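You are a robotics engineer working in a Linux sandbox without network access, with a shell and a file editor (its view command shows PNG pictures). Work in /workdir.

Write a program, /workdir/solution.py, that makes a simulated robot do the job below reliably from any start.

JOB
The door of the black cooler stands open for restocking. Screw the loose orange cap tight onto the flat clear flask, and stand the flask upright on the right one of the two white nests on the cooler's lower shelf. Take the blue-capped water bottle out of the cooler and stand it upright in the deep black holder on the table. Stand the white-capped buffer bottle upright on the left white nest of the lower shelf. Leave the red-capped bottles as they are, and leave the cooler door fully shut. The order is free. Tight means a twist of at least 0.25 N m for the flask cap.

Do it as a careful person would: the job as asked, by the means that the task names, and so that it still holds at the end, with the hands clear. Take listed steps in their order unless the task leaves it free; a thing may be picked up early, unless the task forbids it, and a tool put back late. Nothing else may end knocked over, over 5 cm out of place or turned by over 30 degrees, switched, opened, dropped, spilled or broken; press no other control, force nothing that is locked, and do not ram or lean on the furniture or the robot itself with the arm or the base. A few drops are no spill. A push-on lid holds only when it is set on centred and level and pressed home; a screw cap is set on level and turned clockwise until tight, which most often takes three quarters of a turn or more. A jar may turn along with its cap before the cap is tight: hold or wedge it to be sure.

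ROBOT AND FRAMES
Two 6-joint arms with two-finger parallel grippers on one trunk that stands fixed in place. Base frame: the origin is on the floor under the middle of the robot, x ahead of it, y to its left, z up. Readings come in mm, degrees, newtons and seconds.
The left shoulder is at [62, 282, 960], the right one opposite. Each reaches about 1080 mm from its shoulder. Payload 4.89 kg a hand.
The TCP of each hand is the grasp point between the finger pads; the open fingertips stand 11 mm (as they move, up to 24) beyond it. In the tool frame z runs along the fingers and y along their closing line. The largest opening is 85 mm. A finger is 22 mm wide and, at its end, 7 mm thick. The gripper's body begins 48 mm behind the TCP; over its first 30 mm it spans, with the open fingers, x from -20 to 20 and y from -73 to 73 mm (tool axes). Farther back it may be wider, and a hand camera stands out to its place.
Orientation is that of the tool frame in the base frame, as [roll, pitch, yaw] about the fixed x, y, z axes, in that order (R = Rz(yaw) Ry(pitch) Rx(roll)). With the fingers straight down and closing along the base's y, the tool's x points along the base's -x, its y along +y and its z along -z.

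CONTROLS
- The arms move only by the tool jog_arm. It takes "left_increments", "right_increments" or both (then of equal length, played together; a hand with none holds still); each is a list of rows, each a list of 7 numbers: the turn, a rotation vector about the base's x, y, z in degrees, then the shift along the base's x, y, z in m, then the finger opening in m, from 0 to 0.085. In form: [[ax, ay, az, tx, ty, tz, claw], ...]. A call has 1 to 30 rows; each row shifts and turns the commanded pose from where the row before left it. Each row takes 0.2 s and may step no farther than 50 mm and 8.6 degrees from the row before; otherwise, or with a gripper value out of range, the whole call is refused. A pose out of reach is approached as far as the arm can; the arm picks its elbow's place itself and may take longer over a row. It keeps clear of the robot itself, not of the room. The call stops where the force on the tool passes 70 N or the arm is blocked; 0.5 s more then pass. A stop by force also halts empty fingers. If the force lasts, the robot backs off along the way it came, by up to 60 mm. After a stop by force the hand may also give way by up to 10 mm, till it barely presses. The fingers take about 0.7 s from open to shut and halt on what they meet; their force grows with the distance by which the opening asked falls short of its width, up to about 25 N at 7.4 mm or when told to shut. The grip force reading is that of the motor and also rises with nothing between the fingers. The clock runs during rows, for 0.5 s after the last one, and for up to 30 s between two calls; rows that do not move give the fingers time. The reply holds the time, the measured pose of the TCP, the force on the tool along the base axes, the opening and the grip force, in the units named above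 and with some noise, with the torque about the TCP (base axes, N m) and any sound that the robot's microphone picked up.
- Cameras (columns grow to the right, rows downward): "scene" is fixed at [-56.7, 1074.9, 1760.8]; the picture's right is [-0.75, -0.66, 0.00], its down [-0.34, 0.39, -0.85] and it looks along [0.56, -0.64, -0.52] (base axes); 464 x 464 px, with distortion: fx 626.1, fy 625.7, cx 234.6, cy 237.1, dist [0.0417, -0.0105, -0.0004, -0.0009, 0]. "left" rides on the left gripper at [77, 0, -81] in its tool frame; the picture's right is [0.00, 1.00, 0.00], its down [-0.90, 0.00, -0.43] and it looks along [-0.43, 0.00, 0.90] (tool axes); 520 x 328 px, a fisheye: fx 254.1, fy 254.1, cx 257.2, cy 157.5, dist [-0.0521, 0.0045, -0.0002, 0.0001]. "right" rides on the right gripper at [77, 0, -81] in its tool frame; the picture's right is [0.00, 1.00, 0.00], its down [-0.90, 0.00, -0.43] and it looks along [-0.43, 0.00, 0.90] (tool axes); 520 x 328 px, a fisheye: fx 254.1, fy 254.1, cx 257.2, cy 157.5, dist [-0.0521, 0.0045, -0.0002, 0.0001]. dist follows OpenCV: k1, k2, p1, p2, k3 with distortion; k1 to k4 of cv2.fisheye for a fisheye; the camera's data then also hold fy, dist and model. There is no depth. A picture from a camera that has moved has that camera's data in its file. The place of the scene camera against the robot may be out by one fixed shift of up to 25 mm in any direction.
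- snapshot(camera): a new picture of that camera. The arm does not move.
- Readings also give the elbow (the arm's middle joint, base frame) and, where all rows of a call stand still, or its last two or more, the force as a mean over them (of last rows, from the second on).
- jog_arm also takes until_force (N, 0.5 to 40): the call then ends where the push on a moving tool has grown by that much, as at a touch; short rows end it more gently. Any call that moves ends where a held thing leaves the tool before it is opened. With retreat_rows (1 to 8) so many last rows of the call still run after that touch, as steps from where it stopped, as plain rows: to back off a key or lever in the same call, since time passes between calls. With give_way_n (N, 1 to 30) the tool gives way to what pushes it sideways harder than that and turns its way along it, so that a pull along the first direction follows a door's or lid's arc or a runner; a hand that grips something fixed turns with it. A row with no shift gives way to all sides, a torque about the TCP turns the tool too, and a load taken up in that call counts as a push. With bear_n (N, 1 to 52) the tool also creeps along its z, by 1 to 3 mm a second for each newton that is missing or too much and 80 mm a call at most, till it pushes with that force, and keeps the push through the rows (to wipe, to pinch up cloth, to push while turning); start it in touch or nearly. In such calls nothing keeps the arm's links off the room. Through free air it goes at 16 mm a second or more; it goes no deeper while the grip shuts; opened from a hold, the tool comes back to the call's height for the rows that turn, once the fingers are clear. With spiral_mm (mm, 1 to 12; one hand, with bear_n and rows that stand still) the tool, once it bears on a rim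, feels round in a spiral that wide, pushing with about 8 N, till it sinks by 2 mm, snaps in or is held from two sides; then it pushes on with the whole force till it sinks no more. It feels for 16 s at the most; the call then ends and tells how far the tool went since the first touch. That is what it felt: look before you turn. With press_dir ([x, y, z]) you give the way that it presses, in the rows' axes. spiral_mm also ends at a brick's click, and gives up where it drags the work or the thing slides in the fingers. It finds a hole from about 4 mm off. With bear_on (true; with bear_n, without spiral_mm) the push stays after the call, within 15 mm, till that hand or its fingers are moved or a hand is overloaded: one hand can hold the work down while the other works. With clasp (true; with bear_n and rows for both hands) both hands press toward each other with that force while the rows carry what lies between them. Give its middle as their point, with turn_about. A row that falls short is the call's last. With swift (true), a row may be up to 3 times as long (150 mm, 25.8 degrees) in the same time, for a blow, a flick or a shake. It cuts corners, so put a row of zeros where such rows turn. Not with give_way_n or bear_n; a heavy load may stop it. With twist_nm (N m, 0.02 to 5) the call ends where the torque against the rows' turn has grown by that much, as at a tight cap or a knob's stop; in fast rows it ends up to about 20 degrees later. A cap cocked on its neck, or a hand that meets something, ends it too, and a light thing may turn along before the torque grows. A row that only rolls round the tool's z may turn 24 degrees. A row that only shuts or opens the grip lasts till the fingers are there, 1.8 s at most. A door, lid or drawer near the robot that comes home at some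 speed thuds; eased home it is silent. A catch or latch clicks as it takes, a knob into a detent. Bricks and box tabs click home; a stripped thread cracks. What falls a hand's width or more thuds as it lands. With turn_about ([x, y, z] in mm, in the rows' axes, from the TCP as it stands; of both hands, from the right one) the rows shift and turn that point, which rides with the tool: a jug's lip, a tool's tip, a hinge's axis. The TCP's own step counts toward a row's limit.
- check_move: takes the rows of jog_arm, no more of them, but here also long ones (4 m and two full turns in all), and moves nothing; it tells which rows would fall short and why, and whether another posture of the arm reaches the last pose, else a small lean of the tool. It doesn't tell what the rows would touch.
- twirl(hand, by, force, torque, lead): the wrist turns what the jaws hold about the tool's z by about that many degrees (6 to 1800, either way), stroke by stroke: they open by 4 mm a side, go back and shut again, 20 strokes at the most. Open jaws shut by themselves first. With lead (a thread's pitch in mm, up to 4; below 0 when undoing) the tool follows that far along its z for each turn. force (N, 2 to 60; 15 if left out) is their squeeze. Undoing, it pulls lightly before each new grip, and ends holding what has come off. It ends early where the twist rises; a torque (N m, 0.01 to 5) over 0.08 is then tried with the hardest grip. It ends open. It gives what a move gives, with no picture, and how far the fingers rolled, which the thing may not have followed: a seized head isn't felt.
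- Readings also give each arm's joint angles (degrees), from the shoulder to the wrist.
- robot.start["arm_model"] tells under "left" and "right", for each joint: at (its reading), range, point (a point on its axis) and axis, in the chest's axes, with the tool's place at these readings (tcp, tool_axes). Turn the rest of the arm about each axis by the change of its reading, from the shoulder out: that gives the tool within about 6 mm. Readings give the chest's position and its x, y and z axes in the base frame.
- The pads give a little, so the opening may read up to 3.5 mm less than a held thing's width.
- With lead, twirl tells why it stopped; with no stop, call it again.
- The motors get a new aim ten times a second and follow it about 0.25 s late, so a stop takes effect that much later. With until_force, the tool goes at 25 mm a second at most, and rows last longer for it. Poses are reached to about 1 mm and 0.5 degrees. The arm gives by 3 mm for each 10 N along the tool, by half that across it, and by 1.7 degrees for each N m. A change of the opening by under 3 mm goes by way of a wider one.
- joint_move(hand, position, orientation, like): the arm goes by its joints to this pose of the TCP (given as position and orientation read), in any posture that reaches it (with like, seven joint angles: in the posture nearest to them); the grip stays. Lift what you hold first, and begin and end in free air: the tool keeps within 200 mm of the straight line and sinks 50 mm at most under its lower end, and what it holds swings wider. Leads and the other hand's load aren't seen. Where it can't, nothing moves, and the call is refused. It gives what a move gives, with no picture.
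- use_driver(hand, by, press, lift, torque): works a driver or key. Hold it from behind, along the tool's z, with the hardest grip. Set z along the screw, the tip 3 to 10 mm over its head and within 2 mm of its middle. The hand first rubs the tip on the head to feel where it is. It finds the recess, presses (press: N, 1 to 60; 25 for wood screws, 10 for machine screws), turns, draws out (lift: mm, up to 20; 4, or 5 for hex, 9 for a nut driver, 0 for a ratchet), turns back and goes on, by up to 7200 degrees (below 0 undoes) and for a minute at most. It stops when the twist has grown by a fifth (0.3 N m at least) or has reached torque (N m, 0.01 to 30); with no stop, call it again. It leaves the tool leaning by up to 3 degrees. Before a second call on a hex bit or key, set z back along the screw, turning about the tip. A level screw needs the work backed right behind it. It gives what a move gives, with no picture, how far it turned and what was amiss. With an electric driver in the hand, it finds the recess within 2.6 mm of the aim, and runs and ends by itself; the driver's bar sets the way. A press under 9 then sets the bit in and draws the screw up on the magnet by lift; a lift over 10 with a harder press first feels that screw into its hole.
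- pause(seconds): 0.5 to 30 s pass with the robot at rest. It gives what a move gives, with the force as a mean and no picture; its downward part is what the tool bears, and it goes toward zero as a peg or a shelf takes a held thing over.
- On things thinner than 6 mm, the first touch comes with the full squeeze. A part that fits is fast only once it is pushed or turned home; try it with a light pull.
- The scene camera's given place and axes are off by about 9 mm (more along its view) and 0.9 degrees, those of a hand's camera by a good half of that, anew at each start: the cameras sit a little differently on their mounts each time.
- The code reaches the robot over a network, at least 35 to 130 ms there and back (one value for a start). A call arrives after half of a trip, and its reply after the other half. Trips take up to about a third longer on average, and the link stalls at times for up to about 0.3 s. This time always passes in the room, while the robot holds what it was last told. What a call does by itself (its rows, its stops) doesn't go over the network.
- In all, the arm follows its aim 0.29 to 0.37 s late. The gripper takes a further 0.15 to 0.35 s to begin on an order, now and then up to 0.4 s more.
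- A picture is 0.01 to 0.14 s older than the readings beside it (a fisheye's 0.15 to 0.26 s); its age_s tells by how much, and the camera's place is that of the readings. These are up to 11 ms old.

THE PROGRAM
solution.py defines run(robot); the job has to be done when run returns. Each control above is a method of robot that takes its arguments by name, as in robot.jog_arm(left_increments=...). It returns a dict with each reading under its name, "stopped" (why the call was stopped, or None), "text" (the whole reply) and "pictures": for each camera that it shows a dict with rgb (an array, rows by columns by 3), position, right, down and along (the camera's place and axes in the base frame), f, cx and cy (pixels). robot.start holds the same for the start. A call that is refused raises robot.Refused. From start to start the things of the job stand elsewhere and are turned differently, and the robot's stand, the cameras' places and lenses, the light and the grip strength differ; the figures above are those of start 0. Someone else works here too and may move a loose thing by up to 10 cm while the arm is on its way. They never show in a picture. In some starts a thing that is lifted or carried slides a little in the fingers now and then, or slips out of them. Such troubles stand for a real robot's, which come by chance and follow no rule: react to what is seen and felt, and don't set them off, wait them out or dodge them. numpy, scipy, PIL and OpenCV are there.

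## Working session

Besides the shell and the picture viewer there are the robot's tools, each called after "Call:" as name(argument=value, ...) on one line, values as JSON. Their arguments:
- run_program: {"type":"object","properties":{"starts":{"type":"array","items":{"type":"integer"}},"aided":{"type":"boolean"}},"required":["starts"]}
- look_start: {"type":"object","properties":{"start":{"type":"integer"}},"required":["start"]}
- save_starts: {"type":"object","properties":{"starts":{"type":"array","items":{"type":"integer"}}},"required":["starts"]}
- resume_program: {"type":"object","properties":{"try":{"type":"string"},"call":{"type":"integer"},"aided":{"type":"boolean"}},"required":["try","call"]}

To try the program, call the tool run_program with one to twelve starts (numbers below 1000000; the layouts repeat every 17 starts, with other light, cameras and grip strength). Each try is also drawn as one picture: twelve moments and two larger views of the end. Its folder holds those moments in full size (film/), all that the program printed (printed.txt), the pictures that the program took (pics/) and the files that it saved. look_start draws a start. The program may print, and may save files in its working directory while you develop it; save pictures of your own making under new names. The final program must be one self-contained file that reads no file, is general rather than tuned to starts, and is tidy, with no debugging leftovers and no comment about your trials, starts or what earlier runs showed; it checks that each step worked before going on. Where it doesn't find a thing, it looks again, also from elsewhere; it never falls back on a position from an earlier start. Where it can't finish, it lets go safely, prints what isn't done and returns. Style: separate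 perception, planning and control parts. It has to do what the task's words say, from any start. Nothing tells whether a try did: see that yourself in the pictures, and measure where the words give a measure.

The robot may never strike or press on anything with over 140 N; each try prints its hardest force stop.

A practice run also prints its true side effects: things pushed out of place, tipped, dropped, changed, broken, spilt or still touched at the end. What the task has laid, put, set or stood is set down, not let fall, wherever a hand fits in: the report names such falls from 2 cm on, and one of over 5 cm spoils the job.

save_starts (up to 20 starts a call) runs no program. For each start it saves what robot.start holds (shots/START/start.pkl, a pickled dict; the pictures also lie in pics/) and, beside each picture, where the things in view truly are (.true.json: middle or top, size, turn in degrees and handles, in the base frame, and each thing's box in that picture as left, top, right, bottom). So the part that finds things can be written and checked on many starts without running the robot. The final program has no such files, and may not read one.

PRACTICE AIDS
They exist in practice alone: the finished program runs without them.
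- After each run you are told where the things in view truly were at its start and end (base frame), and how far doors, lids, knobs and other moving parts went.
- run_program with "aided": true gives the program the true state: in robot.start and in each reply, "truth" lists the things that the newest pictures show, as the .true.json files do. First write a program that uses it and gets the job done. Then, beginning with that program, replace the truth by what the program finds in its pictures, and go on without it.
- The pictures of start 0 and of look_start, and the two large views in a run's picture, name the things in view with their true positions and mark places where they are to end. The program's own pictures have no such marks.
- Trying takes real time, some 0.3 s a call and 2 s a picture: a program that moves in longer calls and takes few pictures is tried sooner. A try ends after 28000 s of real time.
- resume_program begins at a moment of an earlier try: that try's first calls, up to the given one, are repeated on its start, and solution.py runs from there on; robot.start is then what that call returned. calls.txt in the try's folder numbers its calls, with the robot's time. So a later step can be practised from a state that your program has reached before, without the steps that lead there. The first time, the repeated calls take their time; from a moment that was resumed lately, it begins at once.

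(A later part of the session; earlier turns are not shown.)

Call:
run_program(starts=[3,4,5,6,7,8], aided=true)

```text
start 3: the program ran to its end; ended at 332 s after 166 calls; force stops 2, the hardest at 70 N; side effects: none; picture: runs/016_start3/film.png
truly, at the start (base frame, mm): culture flask middle [842.0, 416.0, 878.0], turned -65.0 degrees; lower right cooler nest top [800.0, -85.0, 1015.0], turned -90.0 degrees; sterile water bottle middle [819.0, 46.0, 1103.0], turned -54.0 degrees; deep plate holder seat top [690.0, 520.0, 806.0], turned -90.0 degrees; buffer bottle middle [739.0, 720.0, 888.0], turned -1.0 degrees; lower left cooler nest top [800.0, 50.0, 1015.0], turned -90.0 degrees; cooler door middle [408.0, -156.0, 1289.0], turned to 65.0 degrees (shut 0.0, open 120.0)
truly, at the end (base frame, mm): culture flask middle [800.0, -85.0, 1093.0], turned -14.0 degrees; lower right cooler nest top [800.0, -85.0, 1015.0], turned -90.0 degrees; sterile water bottle middle [692.0, 519.0, 894.0], turned -44.0 degrees; deep plate holder seat top [690.0, 520.0, 806.0], turned -90.0 degrees; buffer bottle middle [800.0, 50.0, 1103.0], turned -15.0 degrees; lower left cooler nest top [800.0, 50.0, 1015.0], turned -90.0 degrees; cooler door middle [679.0, 0.0, 1289.0], turned to -0.0 degrees (shut 0.0, open 120.0); bottle cap middle [692.0, 519.0, 975.0], turned -44.0 degrees; deep plate holder middle [690.0, 520.0, 821.0], turned -90.0 degrees; bottle cap middle [800.0, 50.0, 1184.0], turned -15.0 degrees; bottle cap middle [900.0, 195.0, 1170.0], turned -86.0 degrees; medium bottle middle [900.0, 195.0, 1409.0], turned -95.0 degrees; medium bottle middle [900.0, 195.0, 1089.0], turned -86.0 degrees; flask cap middle [800.0, -85.0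, 1166.0], turned 9.0 degrees
truly, parts that move: cooler door turns from 0 (shut) to 120 (open) degrees: 65 at the start, -0 to 65 on the way, -0 at the end
43.0, 960.0]}
grip culture flask t 205.9 l [843. 418. 885.] w 39.0 32.3 
down t 226.5 l [ 789.  -82. 1102.] w 38.4 32.0 
    culture flask {'centre': [800.0, -85.0, 1093.0], 'yaw': -14.0, 'tilt': 0, 'foot_top_z': [1015.0, 1171.0]}
    lower right cooler nest {'top': [800.0, -85.0, 1015.0], 'yaw': -90.0}
grip sterile water bottle t 241.5 l [ 816.   47. 1115.] w 71.2 33.2 
down t 261.6 l [689. 519. 906.] w 71.2 32.8 
    sterile water bottle {'centre': [692.0, 519.0, 894.0], 'yaw': -44.0, 'tilt': 0, 'foot_top_z': [806.0, 982.0]}
    deep plate holder seat {'top': [690.0, 520.0, 806.0], 'yaw': -90.0}
 t 269.5 l [ 627.  698. 1055.] w 84.8 0.0 stopped in row 8 (left hand): the force on the tool passed its limit at 70 N (the readings are from after the stop); the commanded pose is now the measured one
 t 270.8 l [ 630.  701. 1010.] w 84.8 0.2 stopped in row 4 (left hand): the force on the tool passed its limit at 70 N (the readings are from after the stop); the commanded pose is now the measured one
 t 270.8 l [ 630.  701. 1010.] w 84.8 0.2 stopped in row 4 (left hand): the force on the tool passed its limit at 70 N (the readings are from after the stop); the commanded pose is now the measured one
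grip buffer bottle t 275.7 l [738. 718. 901.] w 72.7 32.9 
 t 276.8 l [736. 720. 915.] w 72.7 32.7 stopped in row 3 (left hand): the arm was blocked; the commanded pose is now the measured one
 t 276.8 l [736. 720. 915.] w 72.7 32.7 stopped in row 3 (left hand): the arm was blocked; the commanded pose is now the measured one
 t 277.8 l [736. 720. 925.] w 72.7 32.8 stopped in row 3 (left hand): the arm was blocked; the commanded pose is now the measured one
 t 277.8 l [736. 720. 925.] w 72.7 32.8 stopped in row 3 (left hand): the arm was blocked; the commanded pose is now the measured one
down t 295.2 l [ 798.   51. 1116.] w 72.7 33.0 
    buffer bottle {'centre': [800.0, 50.0, 1103.0], 'yaw': -15.0, 'tilt': 0, 'foot_top_z': [1015.0, 1191.0]}
    lower left cooler nest {'top': [800.0, 50.0, 1015.0], 'yaw': -90.0}
60 [ 0.2  1.3 -0.3] [0.3, 0.1, 0.2] 58.8
35 [ 1.1 -2.1 -0.5] [0.3, 0.1, -0.6] 34.3
8 [-1.   1.   0.4] [0.4, -0.4, 0.4] 7.3
5 [ 0.4 -0.1 -0.1] [-0.7, -0.2, 0.4] 4.3
[-6.3  0.6 -0. ] [-1.3, 0.9, 1.3] -0.0
   TEXT ['head pan, tilt: [6.4, 48.9]', 'heard: click', 'stops so far: 4, the hardest at 70 N', "stopped in row 19 (right hand): the force on the tool changed by as much as was asked; the commanded pose now lies on the row's line, as far along as the tool got"]

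start 4: the program ran to its end; ended at 108 s after 68 calls; force stops 0; side effects: flask is still touched; picture: runs/016_start4/film.png
truly, at the start (base frame, mm): culture flask middle [909.0, 485.0, 878.0], turned 3.0 degrees; lower right cooler nest top [850.0, -85.0, 1015.0], turned -90.0 degrees; sterile water bottle middle [850.0, 50.0, 1103.0], turned -90.0 degrees; deep plate holder seat top [740.0, 386.0, 806.0], turned -90.0 degrees; buffer bottle middle [826.0, 648.0, 888.0], turned -179.0 degrees; lower left cooler nest top [850.0, 50.0, 1015.0], turned -90.0 degrees; cooler door middle [458.0, -156.0, 1289.0], turned to 65.0 degrees (shut 0.0, open 120.0)
truly, at the end (base frame, mm): culture flask middle [910.0, 485.0, 878.0], turned -161.0 degrees; lower right cooler nest top [850.0, -85.0, 1015.0], turned -90.0 degrees; sterile water bottle middle [850.0, 50.0, 1103.0], turned -90.0 degrees; buffer bottle middle [826.0, 648.0, 888.0], turned -179.0 degrees; cooler door middle [458.0, -156.0, 1289.0], turned to 65.0 degrees (shut 0.0, open 120.0); flask cap middle [826.0, 483.0, 808.0], turned -62.0 degrees; bottle cap middle [826.0, 648.0, 969.0], turned -179.0 degrees; deep plate holder middle [740.0, 386.0, 821.0], turned -90.0 degrees
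truly, parts that move: cooler door turns from 0 (shut) to 120 (open) degrees: 65 at the start, 65 to 65 on the way, 65 at the end
 18.]->[ 1.  0. 18.] tilt 7 
 t 65.7 l [890. 482. 982.] w 28.6 21.1 culture f rel [  1.  17. 107.]->[  1.   7. 104.] tilt 2 
hook 5.1 -0.8 t 67.0 l [891. 483. 981.] w 28.6 20.6 
 t 71.4 l [ 909.  484. 1010.] w 28.6 21.0 flask cap rel [ 1. -0. 17.]->[ 1.  0. 18.] tilt 0 
 t 72.6 l [ 912.  485. 1004.] w 28.6 21.0 flask cap rel [ 1.  0. 18.]->[ 1. -0. 17.] tilt 4 SHORT out of reach, approached as far as the arm can: row 1 (row 1: joint 3 at its end (1 is at the shoulder); short by 4.0 mm and 3.0 degrees)
right_positi
 t 76.7 l [905. 484. 986.] w 28.6 20.9 flask cap rel [ 1. -0. 17.]->[ 1. -0. 18.] tilt 7 
 t 78.8 l [902. 483. 984.] w 28.6 20.9 SHORT out of reach, approached as far as the arm can: row 6 (row 6: joint 3 at its end (1 is at the shoulder); short by 4.0 mm and 1.0 degrees)
right_positi
hook 5.3 1.7 t 79.9 l [903. 483. 984.] w 28.6 20.7 
 t 82.4 l [ 899.  483. 1012.] w 28.6 20.6 SHORT out of reach, approached as far as the arm can: row 1 (row 1: joint 3 at its end (1 is at the shoulder); short by 15.0 mm and 0.0 degrees)
right_posit
 t 84.7 l [ 909.  486. 1010.] w 28.6 21.3 flask cap rel [ 2. -0. 17.]->[ 1. -0. 17.] tilt 0 
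 t 86.2 l [ 912.  484. 1004.] w 28.6 20.6 flask cap rel [ 1. -0. 17.]->[ 1.  1. 18.] tilt 4 SHORT out of reach, approached as far as the arm can: row 1 (row 1: joint 3 at its end (1 is at the shoulder); short by 4.0 mm and 3.0 degrees)
right_positi
 t 90.2 l [904. 485. 985.] w 28.6 20.6 flask cap rel [ 1.  1. 18.]->[ 1.  0. 17.] tilt 7 
 t 91.6 l [903. 484. 985.] w 28.6 20.9 SHORT out of reach, approached as far as the arm can: row 3 (row 3: joint 3 at its end (1 is at the shoulder); short by 4.0 mm and 1.0 degrees)
right_positi
hook 4.1 2.2 t 92.8 l [905. 485. 984.] w 28.6 20.9 
 t 93.8 l [ 903.  484. 1007.] w 28.6 20.4 SHORT out of reach, approached as far as the arm can: row 1 (row 1: joint 3 at its end (1 is at the shoulder); short by 7.0 mm and 0.0 degrees)
right_positi
 t 95.5 l [ 902.  484. 1007.] w 45.1 0.1 MOVED flask cap [901. 485. 989.]->[826. 483. 808.] yaw -62.0 tilt 180 
turned t 106.8 l [909. 485. 965.] w 11.1 20.9 
   TEXT []
lost t 107.9 l [909. 485. 965.] w 11.1 20.6 
{'culture flask': array([910., 485., 878.]), 'lower right cooler nest': array([ 850.,  -85., 1015.]), 'sterile water bottle': array([ 850.,   50., 1103.]), 'deep plate holder seat': array([740., 386., 806.]), 'buffer bottle': array([826., 648., 888.]), 'lower left cooler nest': array([ 850.,   50., 1015.]), 'flask cap': array([826., 483., 808.])}

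start 5: the program ran to its end; ended at 272 s after 145 calls; force stops 1, the hardest at 70 N; side effects: none; picture: runs/016_start5/film.png
truly, at the start (base frame, mm): culture flask middle [884.0, 418.0, 878.0], turned 86.0 degrees; lower right cooler nest top [800.0, -135.0, 1015.0], turned -90.0 degrees; sterile water bottle middle [800.0, 0.0, 1103.0], turned -90.0 degrees; deep plate holder seat top [722.0, 420.0, 806.0], turned -90.0 degrees; buffer bottle middle [700.0, 654.0, 888.0], turned -48.0 degrees; lower left cooler nest top [800.0, 0.0, 1015.0], turned -90.0 degrees; cooler door middle [408.0, -206.0, 1289.0], turned to 65.0 degrees (shut 0.0, open 120.0)
truly, at the end (base frame, mm): culture flask middle [799.0, -136.0, 1093.0], turned 166.0 degrees; lower right cooler nest top [800.0, -135.0, 1015.0], turned -90.0 degrees; sterile water bottle middle [723.0, 419.0, 894.0], turned -80.0 degrees; deep plate holder seat top [722.0, 420.0, 806.0], turned -90.0 degrees; buffer bottle middle [700.0, 654.0, 888.0], turned -48.0 degrees; cooler door middle [408.0, -206.0, 1289.0], turned to 65.0 degrees (shut 0.0, open 120.0); bottle cap middle [700.0, 654.0, 969.0], turned -48.0 degrees; bottle cap middle [723.0, 419.0, 975.0], turned -80.0 degrees; deep plate holder middle [722.0, 420.0, 821.0], turned -90.0 degrees
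truly, parts that move: cooler door turns from 0 (shut) to 120 (open) degrees: 65 at the start, 65 to 65 on the way, 65 at the end
 as far as the arm can: row 5 (row 5: joint 3 at its end (1 is at the shoulder); short by 35.0 mm and 0.0 degrees)
right_posit
 t 91.6 l [ 882.  418. 1124.] w 27.9 27.3 SHORT out of reach, approached as far as the arm can: row 5 (row 5: joint 3 at its end (1 is at the shoulder); short by 35.0 mm and 0.0 degrees)
right_posit
meet t 111.6 l [-338.  180. 1118.] w 27.9 27.7 
rgrip t 116.0 r [-340.  175. 1022.] w 38.8 27.6 
tight [-0.01, 0.06, 0.06, 0.06, 0.03, 0.02, 0.01, 0.0, 0.2, 0.33, 0.44] [-0.01, 0.03, 0.45] [-0.14, -0.18, -0.45] -55.1 None
 t 166.4 l [ 855.  420. 1167.] w 28.5 28.1 SHORT out of reach, approached as far as the arm can: row 10 (row 10: joint 3 at its end (1 is at the shoulder); short by 31.0 mm and 0.0 degrees)
right_pos
 t 166.4 l [ 855.  420. 1167.] w 28.5 28.1 SHORT out of reach, approached as far as the arm can: row 10 (row 10: joint 3 at its end (1 is at the shoulder); short by 31.0 mm and 0.0 degrees)
right_pos
fdown t 171.8 l [882. 420. 958.] w 28.5 28.0 
    culture flask {'centre': [883.0, 420.0, 878.0], 'yaw': -179.0, 'tilt': 0, 'foot_top_z': [800.0, 956.0]}
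    flask cap {'centre': [883.0, 420.0, 951.0], 'yaw': 165.0, 'tilt': 0, 'foot_top_z': [943.0, 960.0]}
grip culture flask t 200.9 l [871. 419. 885.] w 38.6 27.9 
down t 221.7 l [ 787. -133. 1099.] w 38.6 27.8 
    culture flask {'centre': [799.0, -136.0, 1093.0], 'yaw': 166.0, 'tilt': 0, 'foot_top_z': [1015.0, 1171.0]}
    lower right cooler nest {'top': [800.0, -135.0, 1015.0], 'yaw': -90.0}
grip sterile water bottle t 236.4 l [ 798.    1. 1116.] w 72.0 27.7 
down t 256.1 l [720. 419. 907.] w 72.0 27.2 
    sterile water bottle {'centre': [723.0, 419.0, 894.0], 'yaw': -80.0, 'tilt': 0, 'foot_top_z': [806.0, 982.0]}
    deep plate holder seat {'top': [722.0, 420.0, 806.0], 'yaw': -90.0}
 t 267.8 l [625. 652. 912.] w 85.1 0.1 stopped in row 4 (left hand): the force on the tool passed its limit at 70 N (the readings are from after the stop); the commanded pose is now the measured one
grip buffer bottle t 270.4 l [625. 652. 912.] w 0.0 22.6 
   TEXT ['stops so far: 1, the hardest at 70 N']
lost t 271.4 l [625. 652. 912.] w 0.0 22.2 
{'culture flask': array([ 799., -136., 1093.]), 'lower right cooler nest': array([ 800., -135., 1015.]), 'sterile water bottle': array([723., 419., 894.]), 'deep plate holder seat': array([722., 420., 806.]), 'buffer bottle': array([700., 654., 888.]), 'lower left cooler nest': array([ 800.,    0., 1015.]), 'flask cap': array([ 799., -136., 1166.])}

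start 6: the program ran to its end; ended at 321 s after 167 calls; force stops 0; side effects: none; picture: runs/016_start6/film.png
truly, at the start (base frame, mm): culture flask middle [865.0, 456.0, 878.0], turned -152.0 degrees; lower right cooler nest top [800.0, -85.0, 1015.0], turned -90.0 degrees; sterile water bottle middle [802.0, 32.0, 1103.0], turned -10.0 degrees; deep plate holder seat top [690.0, 413.0, 806.0], turned -90.0 degrees; buffer bottle middle [646.0, 661.0, 888.0], turned -40.0 degrees; lower left cooler nest top [800.0, 50.0, 1015.0], turned -90.0 degrees; cooler door middle [408.0, -156.0, 1289.0], turned to 65.0 degrees (shut 0.0, open 120.0)
truly, at the end (base frame, mm): culture flask middle [801.0, -86.0, 1093.0], turned 166.0 degrees; lower right cooler nest top [800.0, -85.0, 1015.0], turned -90.0 degrees; sterile water bottle middle [691.0, 412.0, 894.0], turned 1.0 degrees; deep plate holder seat top [690.0, 413.0, 806.0], turned -90.0 degrees; buffer bottle middle [801.0, 50.0, 1103.0], turned -53.0 degrees; lower left cooler nest top [800.0, 50.0, 1015.0], turned -90.0 degrees; cooler door middle [679.0, 0.0, 1289.0], turned to -0.0 degrees (shut 0.0, open 120.0); bottle cap middle [691.0, 412.0, 975.0], turned 1.0 degrees; bottle cap middle [801.0, 50.0, 1184.0], turned -53.0 degrees; deep plate holder middle [690.0, 413.0, 821.0], turned -90.0 degrees; bottle cap middle [900.0, 195.0, 1170.0], turned -86.0 degrees; medium bottle middle [900.0, 195.0, 1409.0], turned -95.0 degrees; medium bottle middle [900.0, 195.0, 1089.0], turned -86.0 degrees; bottle cap middle [900.0, 195.0, 1490.0], turned -95.0 degrees; flask cap middle [801.0, -86.0, 1166.0], turned -20.0 degrees
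truly, parts that move: cooler door turns from 0 (shut) to 120 (open) degrees: 65 at the start, -0 to 65 on the way, -0 at the end
 far as the arm can: row 5 (row 5: joint 3 at its end (1 is at the shoulder); short by 10.0 mm and 0.0 degrees)
right_posit
 t 93.7 l [ 864.  457. 1152.] w 28.0 27.0 SHORT out of reach, approached as far as the arm can: row 5 (row 5: joint 3 at its end (1 is at the shoulder); short by 10.0 mm and 0.0 degrees)
right_posit
meet t 112.3 l [-340.  181. 1118.] w 28.0 26.4 
rgrip t 116.6 r [-340.  174. 1020.] w 38.8 27.0 
tight [0.05, 0.0, 0.0, 0.0, 0.03, 0.03, 0.02, 0.07, 0.24, 0.36, 0.47] [0.07, -0.16, 0.44] [0.05, 0.02, -0.44] -54.8 None
 t 164.9 l [ 853.  455. 1168.] w 27.6 26.5 SHORT out of reach, approached as far as the arm can: row 10 (row 10: joint 3 at its end (1 is at the shoulder); short by 13.0 mm and 0.0 degrees)
right_pos
 t 164.9 l [ 853.  455. 1168.] w 27.6 26.5 SHORT out of reach, approached as far as the arm can: row 10 (row 10: joint 3 at its end (1 is at the shoulder); short by 13.0 mm and 0.0 degrees)
right_pos
fdown t 170.1 l [864. 456. 957.] w 27.6 26.9 
    culture flask {'centre': [864.0, 456.0, 878.0], 'yaw': -180.0, 'tilt': 0, 'foot_top_z': [800.0, 956.0]}
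    flask cap {'centre': [864.0, 456.0, 951.0], 'yaw': -6.0, 'tilt': 0, 'foot_top_z': [943.0, 960.0]}
grip culture flask t 198.3 l [851. 457. 885.] w 38.4 26.9 
down t 218.3 l [ 788.  -82. 1100.] w 38.4 26.3 
    culture flask {'centre': [801.0, -86.0, 1093.0], 'yaw': 166.0, 'tilt': 0, 'foot_top_z': [1015.0, 1171.0]}
    lower right cooler nest {'top': [800.0, -85.0, 1015.0], 'yaw': -90.0}
grip sterile water bottle t 232.7 l [ 799.   33. 1115.] w 73.7 26.9 
down t 251.6 l [688. 412. 906.] w 73.7 26.4 
    sterile water bottle {'centre': [691.0, 412.0, 894.0], 'yaw': 1.0, 'tilt': 0, 'foot_top_z': [806.0, 982.0]}
    deep plate holder seat {'top': [690.0, 413.0, 806.0], 'yaw': -90.0}
grip buffer bottle t 266.2 l [644. 661. 899.] w 71.1 27.1 
down t 285.2 l [ 799.   50. 1114.] w 71.1 27.3 
    buffer bottle {'centre': [801.0, 50.0, 1103.0], 'yaw': -53.0, 'tilt': 0, 'foot_top_z': [1015.0, 1191.0]}
    lower left cooler nest {'top': [800.0, 50.0, 1015.0], 'yaw': -90.0}
60 [0.1 0.5 0.2] [-0.6, -0.3, 0.8] 58.7
35 [-0.1 -0.4 -0. ] [-0.7, -0.2, 0.3] 34.1
8 [-0.5 -0.5  0.2] [-1.3, 0.0, 0.4] 7.3
5 [ 0.3  0.9 -0.4] [-0.4, 0.4, 0.8] 4.2
[-6.2 -0.9  1.1] [-0.6, -0.3, 0.3] -0.0
   TEXT ['head pan, tilt: [10.9, 49.8]', 'heard: click', "stopped in row 19 (right hand): the force on the tool changed by as much as was asked; the commanded pose now lies on the row's line, as far along as the tool got"]

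start 7: the program ran to its end; ended at 269 s after 146 calls; force stops 0; side effects: stock is still touched; incubator door is still touched; picture: runs/016_start7/film.png
truly, at the start (base frame, mm): culture flask middle [789.0, 469.0, 878.0], turned 74.0 degrees; lower right cooler nest top [750.0, -85.0, 1015.0], turned -90.0 degrees; sterile water bottle middle [750.0, 50.0, 1103.0], turned -90.0 degrees; deep plate holder seat top [640.0, 433.0, 806.0], turned -90.0 degrees; buffer bottle middle [748.0, 719.0, 888.0], turned -101.0 degrees; lower left cooler nest top [750.0, 50.0, 1015.0], turned -90.0 degrees; cooler door middle [358.0, -156.0, 1289.0], turned to 65.0 degrees (shut 0.0, open 120.0)
truly, at the end (base frame, mm): culture flask middle [749.0, -86.0, 1093.0], turned 166.0 degrees; lower right cooler nest top [750.0, -85.0, 1015.0], turned -90.0 degrees; sterile water bottle middle [639.0, 433.0, 894.0], turned -79.0 degrees; buffer bottle middle [752.0, 714.0, 888.0], turned -94.0 degrees; cooler door middle [358.0, -156.0, 1289.0], turned to 65.0 degrees (shut 0.0, open 120.0); bottle cap middle [752.0, 714.0, 969.0], turned -94.0 degrees; bottle cap middle [639.0, 433.0, 975.0], turned -79.0 degrees; deep plate holder middle [640.0, 433.0, 821.0], turned -90.0 degrees
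truly, parts that move: cooler door turns from 0 (shut) to 120 (open) degrees: 65 at the start, 65 to 65 on the way, 65 at the end
l [787. 469. 977.] w 28.5 22.1 flask cap rel [-1.  0. 17.]->[-1.  1. 17.] tilt 0 
hook -2.2 -9.9 t 55.4 l [787. 469. 972.] w 28.5 22.4 
 t 65.9 l [790. 469. 962.] w 28.4 23.1 SHORT out of reach, approached as far as the arm can: row 16 (row 16: joint 6 at its end (1 is at the shoulder); short by 0.0 mm and 1.0 degrees)
right_posi
turned t 65.9 l [790. 469. 962.] w 28.4 23.1 SHORT out of reach, approached as far as the arm can: row 16 (row 16: joint 6 at its end (1 is at the shoulder); short by 0.0 mm and 1.0 degrees)
right_posi
regrasp t 72.3 l [789. 470. 958.] w 28.1 22.2 
meet t 113.7 l [-340.  180. 1118.] w 28.1 22.8 
rgrip t 118.5 r [-343.  174. 1019.] w 38.4 22.5 
tight [0.01, 0.0, 0.04, 0.03, 0.04, 0.02, 0.04, 0.04, 0.13, 0.29, 0.45] [0.13, 0.1, 0.41] [0.2, 0.19, -0.48] -55.0 None
fdown t 172.8 l [789. 468. 958.] w 28.3 23.0 
    culture flask {'centre': [787.0, 468.0, 878.0], 'yaw': -179.0, 'tilt': 0, 'foot_top_z': [800.0, 956.0]}
    flask cap {'centre': [787.0, 468.0, 951.0], 'yaw': -164.0, 'tilt': 0, 'foot_top_z': [943.0, 960.0]}
 t 200.6 l [776. 470. 884.] w 38.9 23.0 flask cap rel [67.  2. -7.]->[67. -1. -7.] tilt 1 
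grip culture flask t 200.6 l [776. 470. 884.] w 38.9 23.0 
down t 220.7 l [ 738.  -83. 1099.] w 38.9 22.7 
    culture flask {'centre': [749.0, -86.0, 1093.0], 'yaw': 166.0, 'tilt': 0, 'foot_top_z': [1015.0, 1171.0]}
    lower right cooler nest {'top': [750.0, -85.0, 1015.0], 'yaw': -90.0}
grip sterile water bottle t 234.6 l [ 747.   51. 1116.] w 72.3 22.6 
down t 253.8 l [636. 433. 907.] w 72.3 22.6 
    sterile water bottle {'centre': [639.0, 433.0, 894.0], 'yaw': -79.0, 'tilt': 0, 'foot_top_z': [806.0, 982.0]}
    deep plate holder seat {'top': [640.0, 433.0, 806.0], 'yaw': -90.0}
 t 265.9 l [690. 716. 911.] w 85.0 0.1 stopped in row 5 (left hand): the arm was blocked; the commanded pose is now the measured one
 t 268.1 l [690. 715. 912.] w 0.0 16.7 buffer bo rel [-13.  -0.  62.]->[-12.   4.  65.] tilt 0 
grip buffer bottle t 268.1 l [690. 715. 912.] w 0.0 16.7 
   TEXT ['the left forearm leant on something, up to 24 N', 'stops so far: 1']
lost t 269.1 l [690. 715. 912.] w 0.0 18.0 
{'culture flask': array([ 749.,  -86., 1093.]), 'lower right cooler nest': array([ 750.,  -85., 1015.]), 'sterile water bottle': array([639., 433., 894.]), 'deep plate holder seat': array([640., 433., 806.]), 'buffer bottle': array([752., 714., 888.]), 'lower left cooler nest': array([ 750.,   50., 1015.]), 'flask cap': array([ 749.,  -86., 1166.])}

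start 8: the program ran to its end; ended at 323 s after 169 calls; force stops 0; side effects: none; picture: runs/016_start8/film.png
truly, at the start (base frame, mm): culture flask middle [819.0, 355.0, 878.0], turned 36.0 degrees; lower right cooler nest top [800.0, -135.0, 1015.0], turned -90.0 degrees; sterile water bottle middle [800.0, 0.0, 1103.0], turned -90.0 degrees; deep plate holder seat top [690.0, 386.0, 806.0], turned -90.0 degrees; buffer bottle middle [775.0, 564.0, 888.0], turned 17.0 degrees; lower left cooler nest top [800.0, 0.0, 1015.0], turned -90.0 degrees; cooler door middle [408.0, -206.0, 1289.0], turned to 65.0 degrees (shut 0.0, open 120.0)
truly, at the end (base frame, mm): culture flask middle [800.0, -135.0, 1093.0], turned -15.0 degrees; lower right cooler nest top [800.0, -135.0, 1015.0], turned -90.0 degrees; sterile water bottle middle [691.0, 386.0, 894.0], turned -80.0 degrees; deep plate holder seat top [690.0, 386.0, 806.0], turned -90.0 degrees; buffer bottle middle [799.0, -1.0, 1103.0], turned 4.0 degrees; lower left cooler nest top [800.0, 0.0, 1015.0], turned -90.0 degrees; cooler door middle [679.0, -50.0, 1289.0], turned to -0.0 degrees (shut 0.0, open 120.0); bottle cap middle [691.0, 386.0, 975.0], turned -80.0 degrees; bottle cap middle [799.0, -1.0, 1184.0], turned 4.0 degrees; deep plate holder middle [690.0, 386.0, 821.0], turned -90.0 degrees; bottle cap middle [900.0, 145.0, 1170.0], turned -86.0 degrees; medium bottle middle [900.0, 145.0, 1409.0], turned -95.0 degrees; medium bottle middle [900.0, 145.0, 1089.0], turned -86.0 degrees; flask cap middle [800.0, -135.0, 1166.0], turned 5.0 degrees
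truly, parts that move: cooler door turns from 0 (shut) to 120 (open) degrees: 65 at the start, -0 to 65 on the way, -0 at the end
capgrip t 34.3 l [850. 500. 826.] w 28.3 20.4 
 t 45.4 l [828. 360. 994.] w 28.3 20.7 flask cap rel [ 1.  1. 18.]->[ 0.  0. 18.] tilt 14 
 t 52.3 l [819. 354. 977.] w 28.3 20.6 flask cap rel [ 1.  1. 18.]->[ 1. -0. 17.] tilt 0 
hook -2.6 -10.4 t 54.2 l [819. 356. 972.] w 28.3 20.6 
 t 61.7 l [818. 353. 964.] w 28.2 20.4 flask cap rel [-2.  3. 10.]->[-2.  0. 10.] tilt 1 
turned t 65.6 l [819. 353. 962.] w 28.2 20.6 
 t 67.7 l [819. 353. 962.] w 45.2 0.1 MOVED flask cap [817. 352. 952.]->[819. 349. 952.] yaw 126.0 tilt 0 
 t 76.4 l [818. 356. 959.] w 28.8 20.7 culture f rel [ 1. -7. 81.]->[ 1. -2. 80.] tilt 3 flask cap rel [ 1. -7.  7.]->[0. 0. 6.] tilt 3 
regrasp t 76.4 l [818. 356. 959.] w 28.8 20.7 
meet t 114.8 l [-341.  179. 1117.] w 28.8 20.9 
rgrip t 119.1 r [-343.  174. 1021.] w 38.9 20.5 
tight [0.07, 0.03, 0.01, 0.03, 0.01, 0.01, 0.02, 0.03, 0.01, 0.14, 0.3, 0.4] [-0.04, 0.14, 0.42] [0.06, -0.1, -0.4] -62.8 None
fdown t 174.5 l [819. 355. 960.] w 28.3 21.1 
    culture flask {'centre': [817.0, 354.0, 878.0], 'yaw': -1.0, 'tilt': 0, 'foot_top_z': [800.0, 956.0]}
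    flask cap {'centre': [817.0, 354.0, 951.0], 'yaw': 20.0, 'tilt': 0, 'foot_top_z': [943.0, 960.0]}
grip culture flask t 201.8 l [806. 355. 885.] w 38.4 20.4 
down t 221.4 l [ 789. -132. 1100.] w 38.4 21.1 
    culture flask {'centre': [800.0, -135.0, 1093.0], 'yaw': -15.0, 'tilt': 0, 'foot_top_z': [1015.0, 1171.0]}
    lower right cooler nest {'top': [800.0, -135.0, 1015.0], 'yaw': -90.0}
grip sterile water bottle t 235.1 l [ 798.   -2. 1114.] w 72.5 20.8 
down t 254.2 l [689. 386. 905.] w 72.5 21.1 
    sterile water bottle {'centre': [691.0, 386.0, 894.0], 'yaw': -80.0, 'tilt': 0, 'foot_top_z': [806.0, 982.0]}
    deep plate holder seat {'top': [690.0, 386.0, 806.0], 'yaw': -90.0}
grip buffer bottle t 268.3 l [775. 563. 899.] w 71.0 20.5 
down t 287.7 l [ 799.   -1. 1114.] w 71.0 20.7 
    buffer bottle {'centre': [799.0, -1.0, 1103.0], 'yaw': 4.0, 'tilt': 0, 'foot_top_z': [1015.0, 1191.0]}
    lower left cooler nest {'top': [800.0, 0.0, 1015.0], 'yaw': -90.0}
60 [0.2 1.9 0.1] [0.7, -0.2, 0.3] 58.7
35 [ 0.7 -1.6 -0.1] [1.0, 0.3, 0.3] 34.1
8 [-1.8  1.1 -0.3] [-1.0, 0.1, -0.5] 7.4
5 [ 0.6 -0.9 -0. ] [0.0, 0.1, -0.2] 4.3
[-6.1  0.2 -0.4] [-1.6, -0.2, 0.0] -0.0
   TEXT ['heard: click', "stopped in row 19 (right hand): the force on the tool changed by as much as was asked; the commanded pose now lies on the row's line, as far along as the tool got"]
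```

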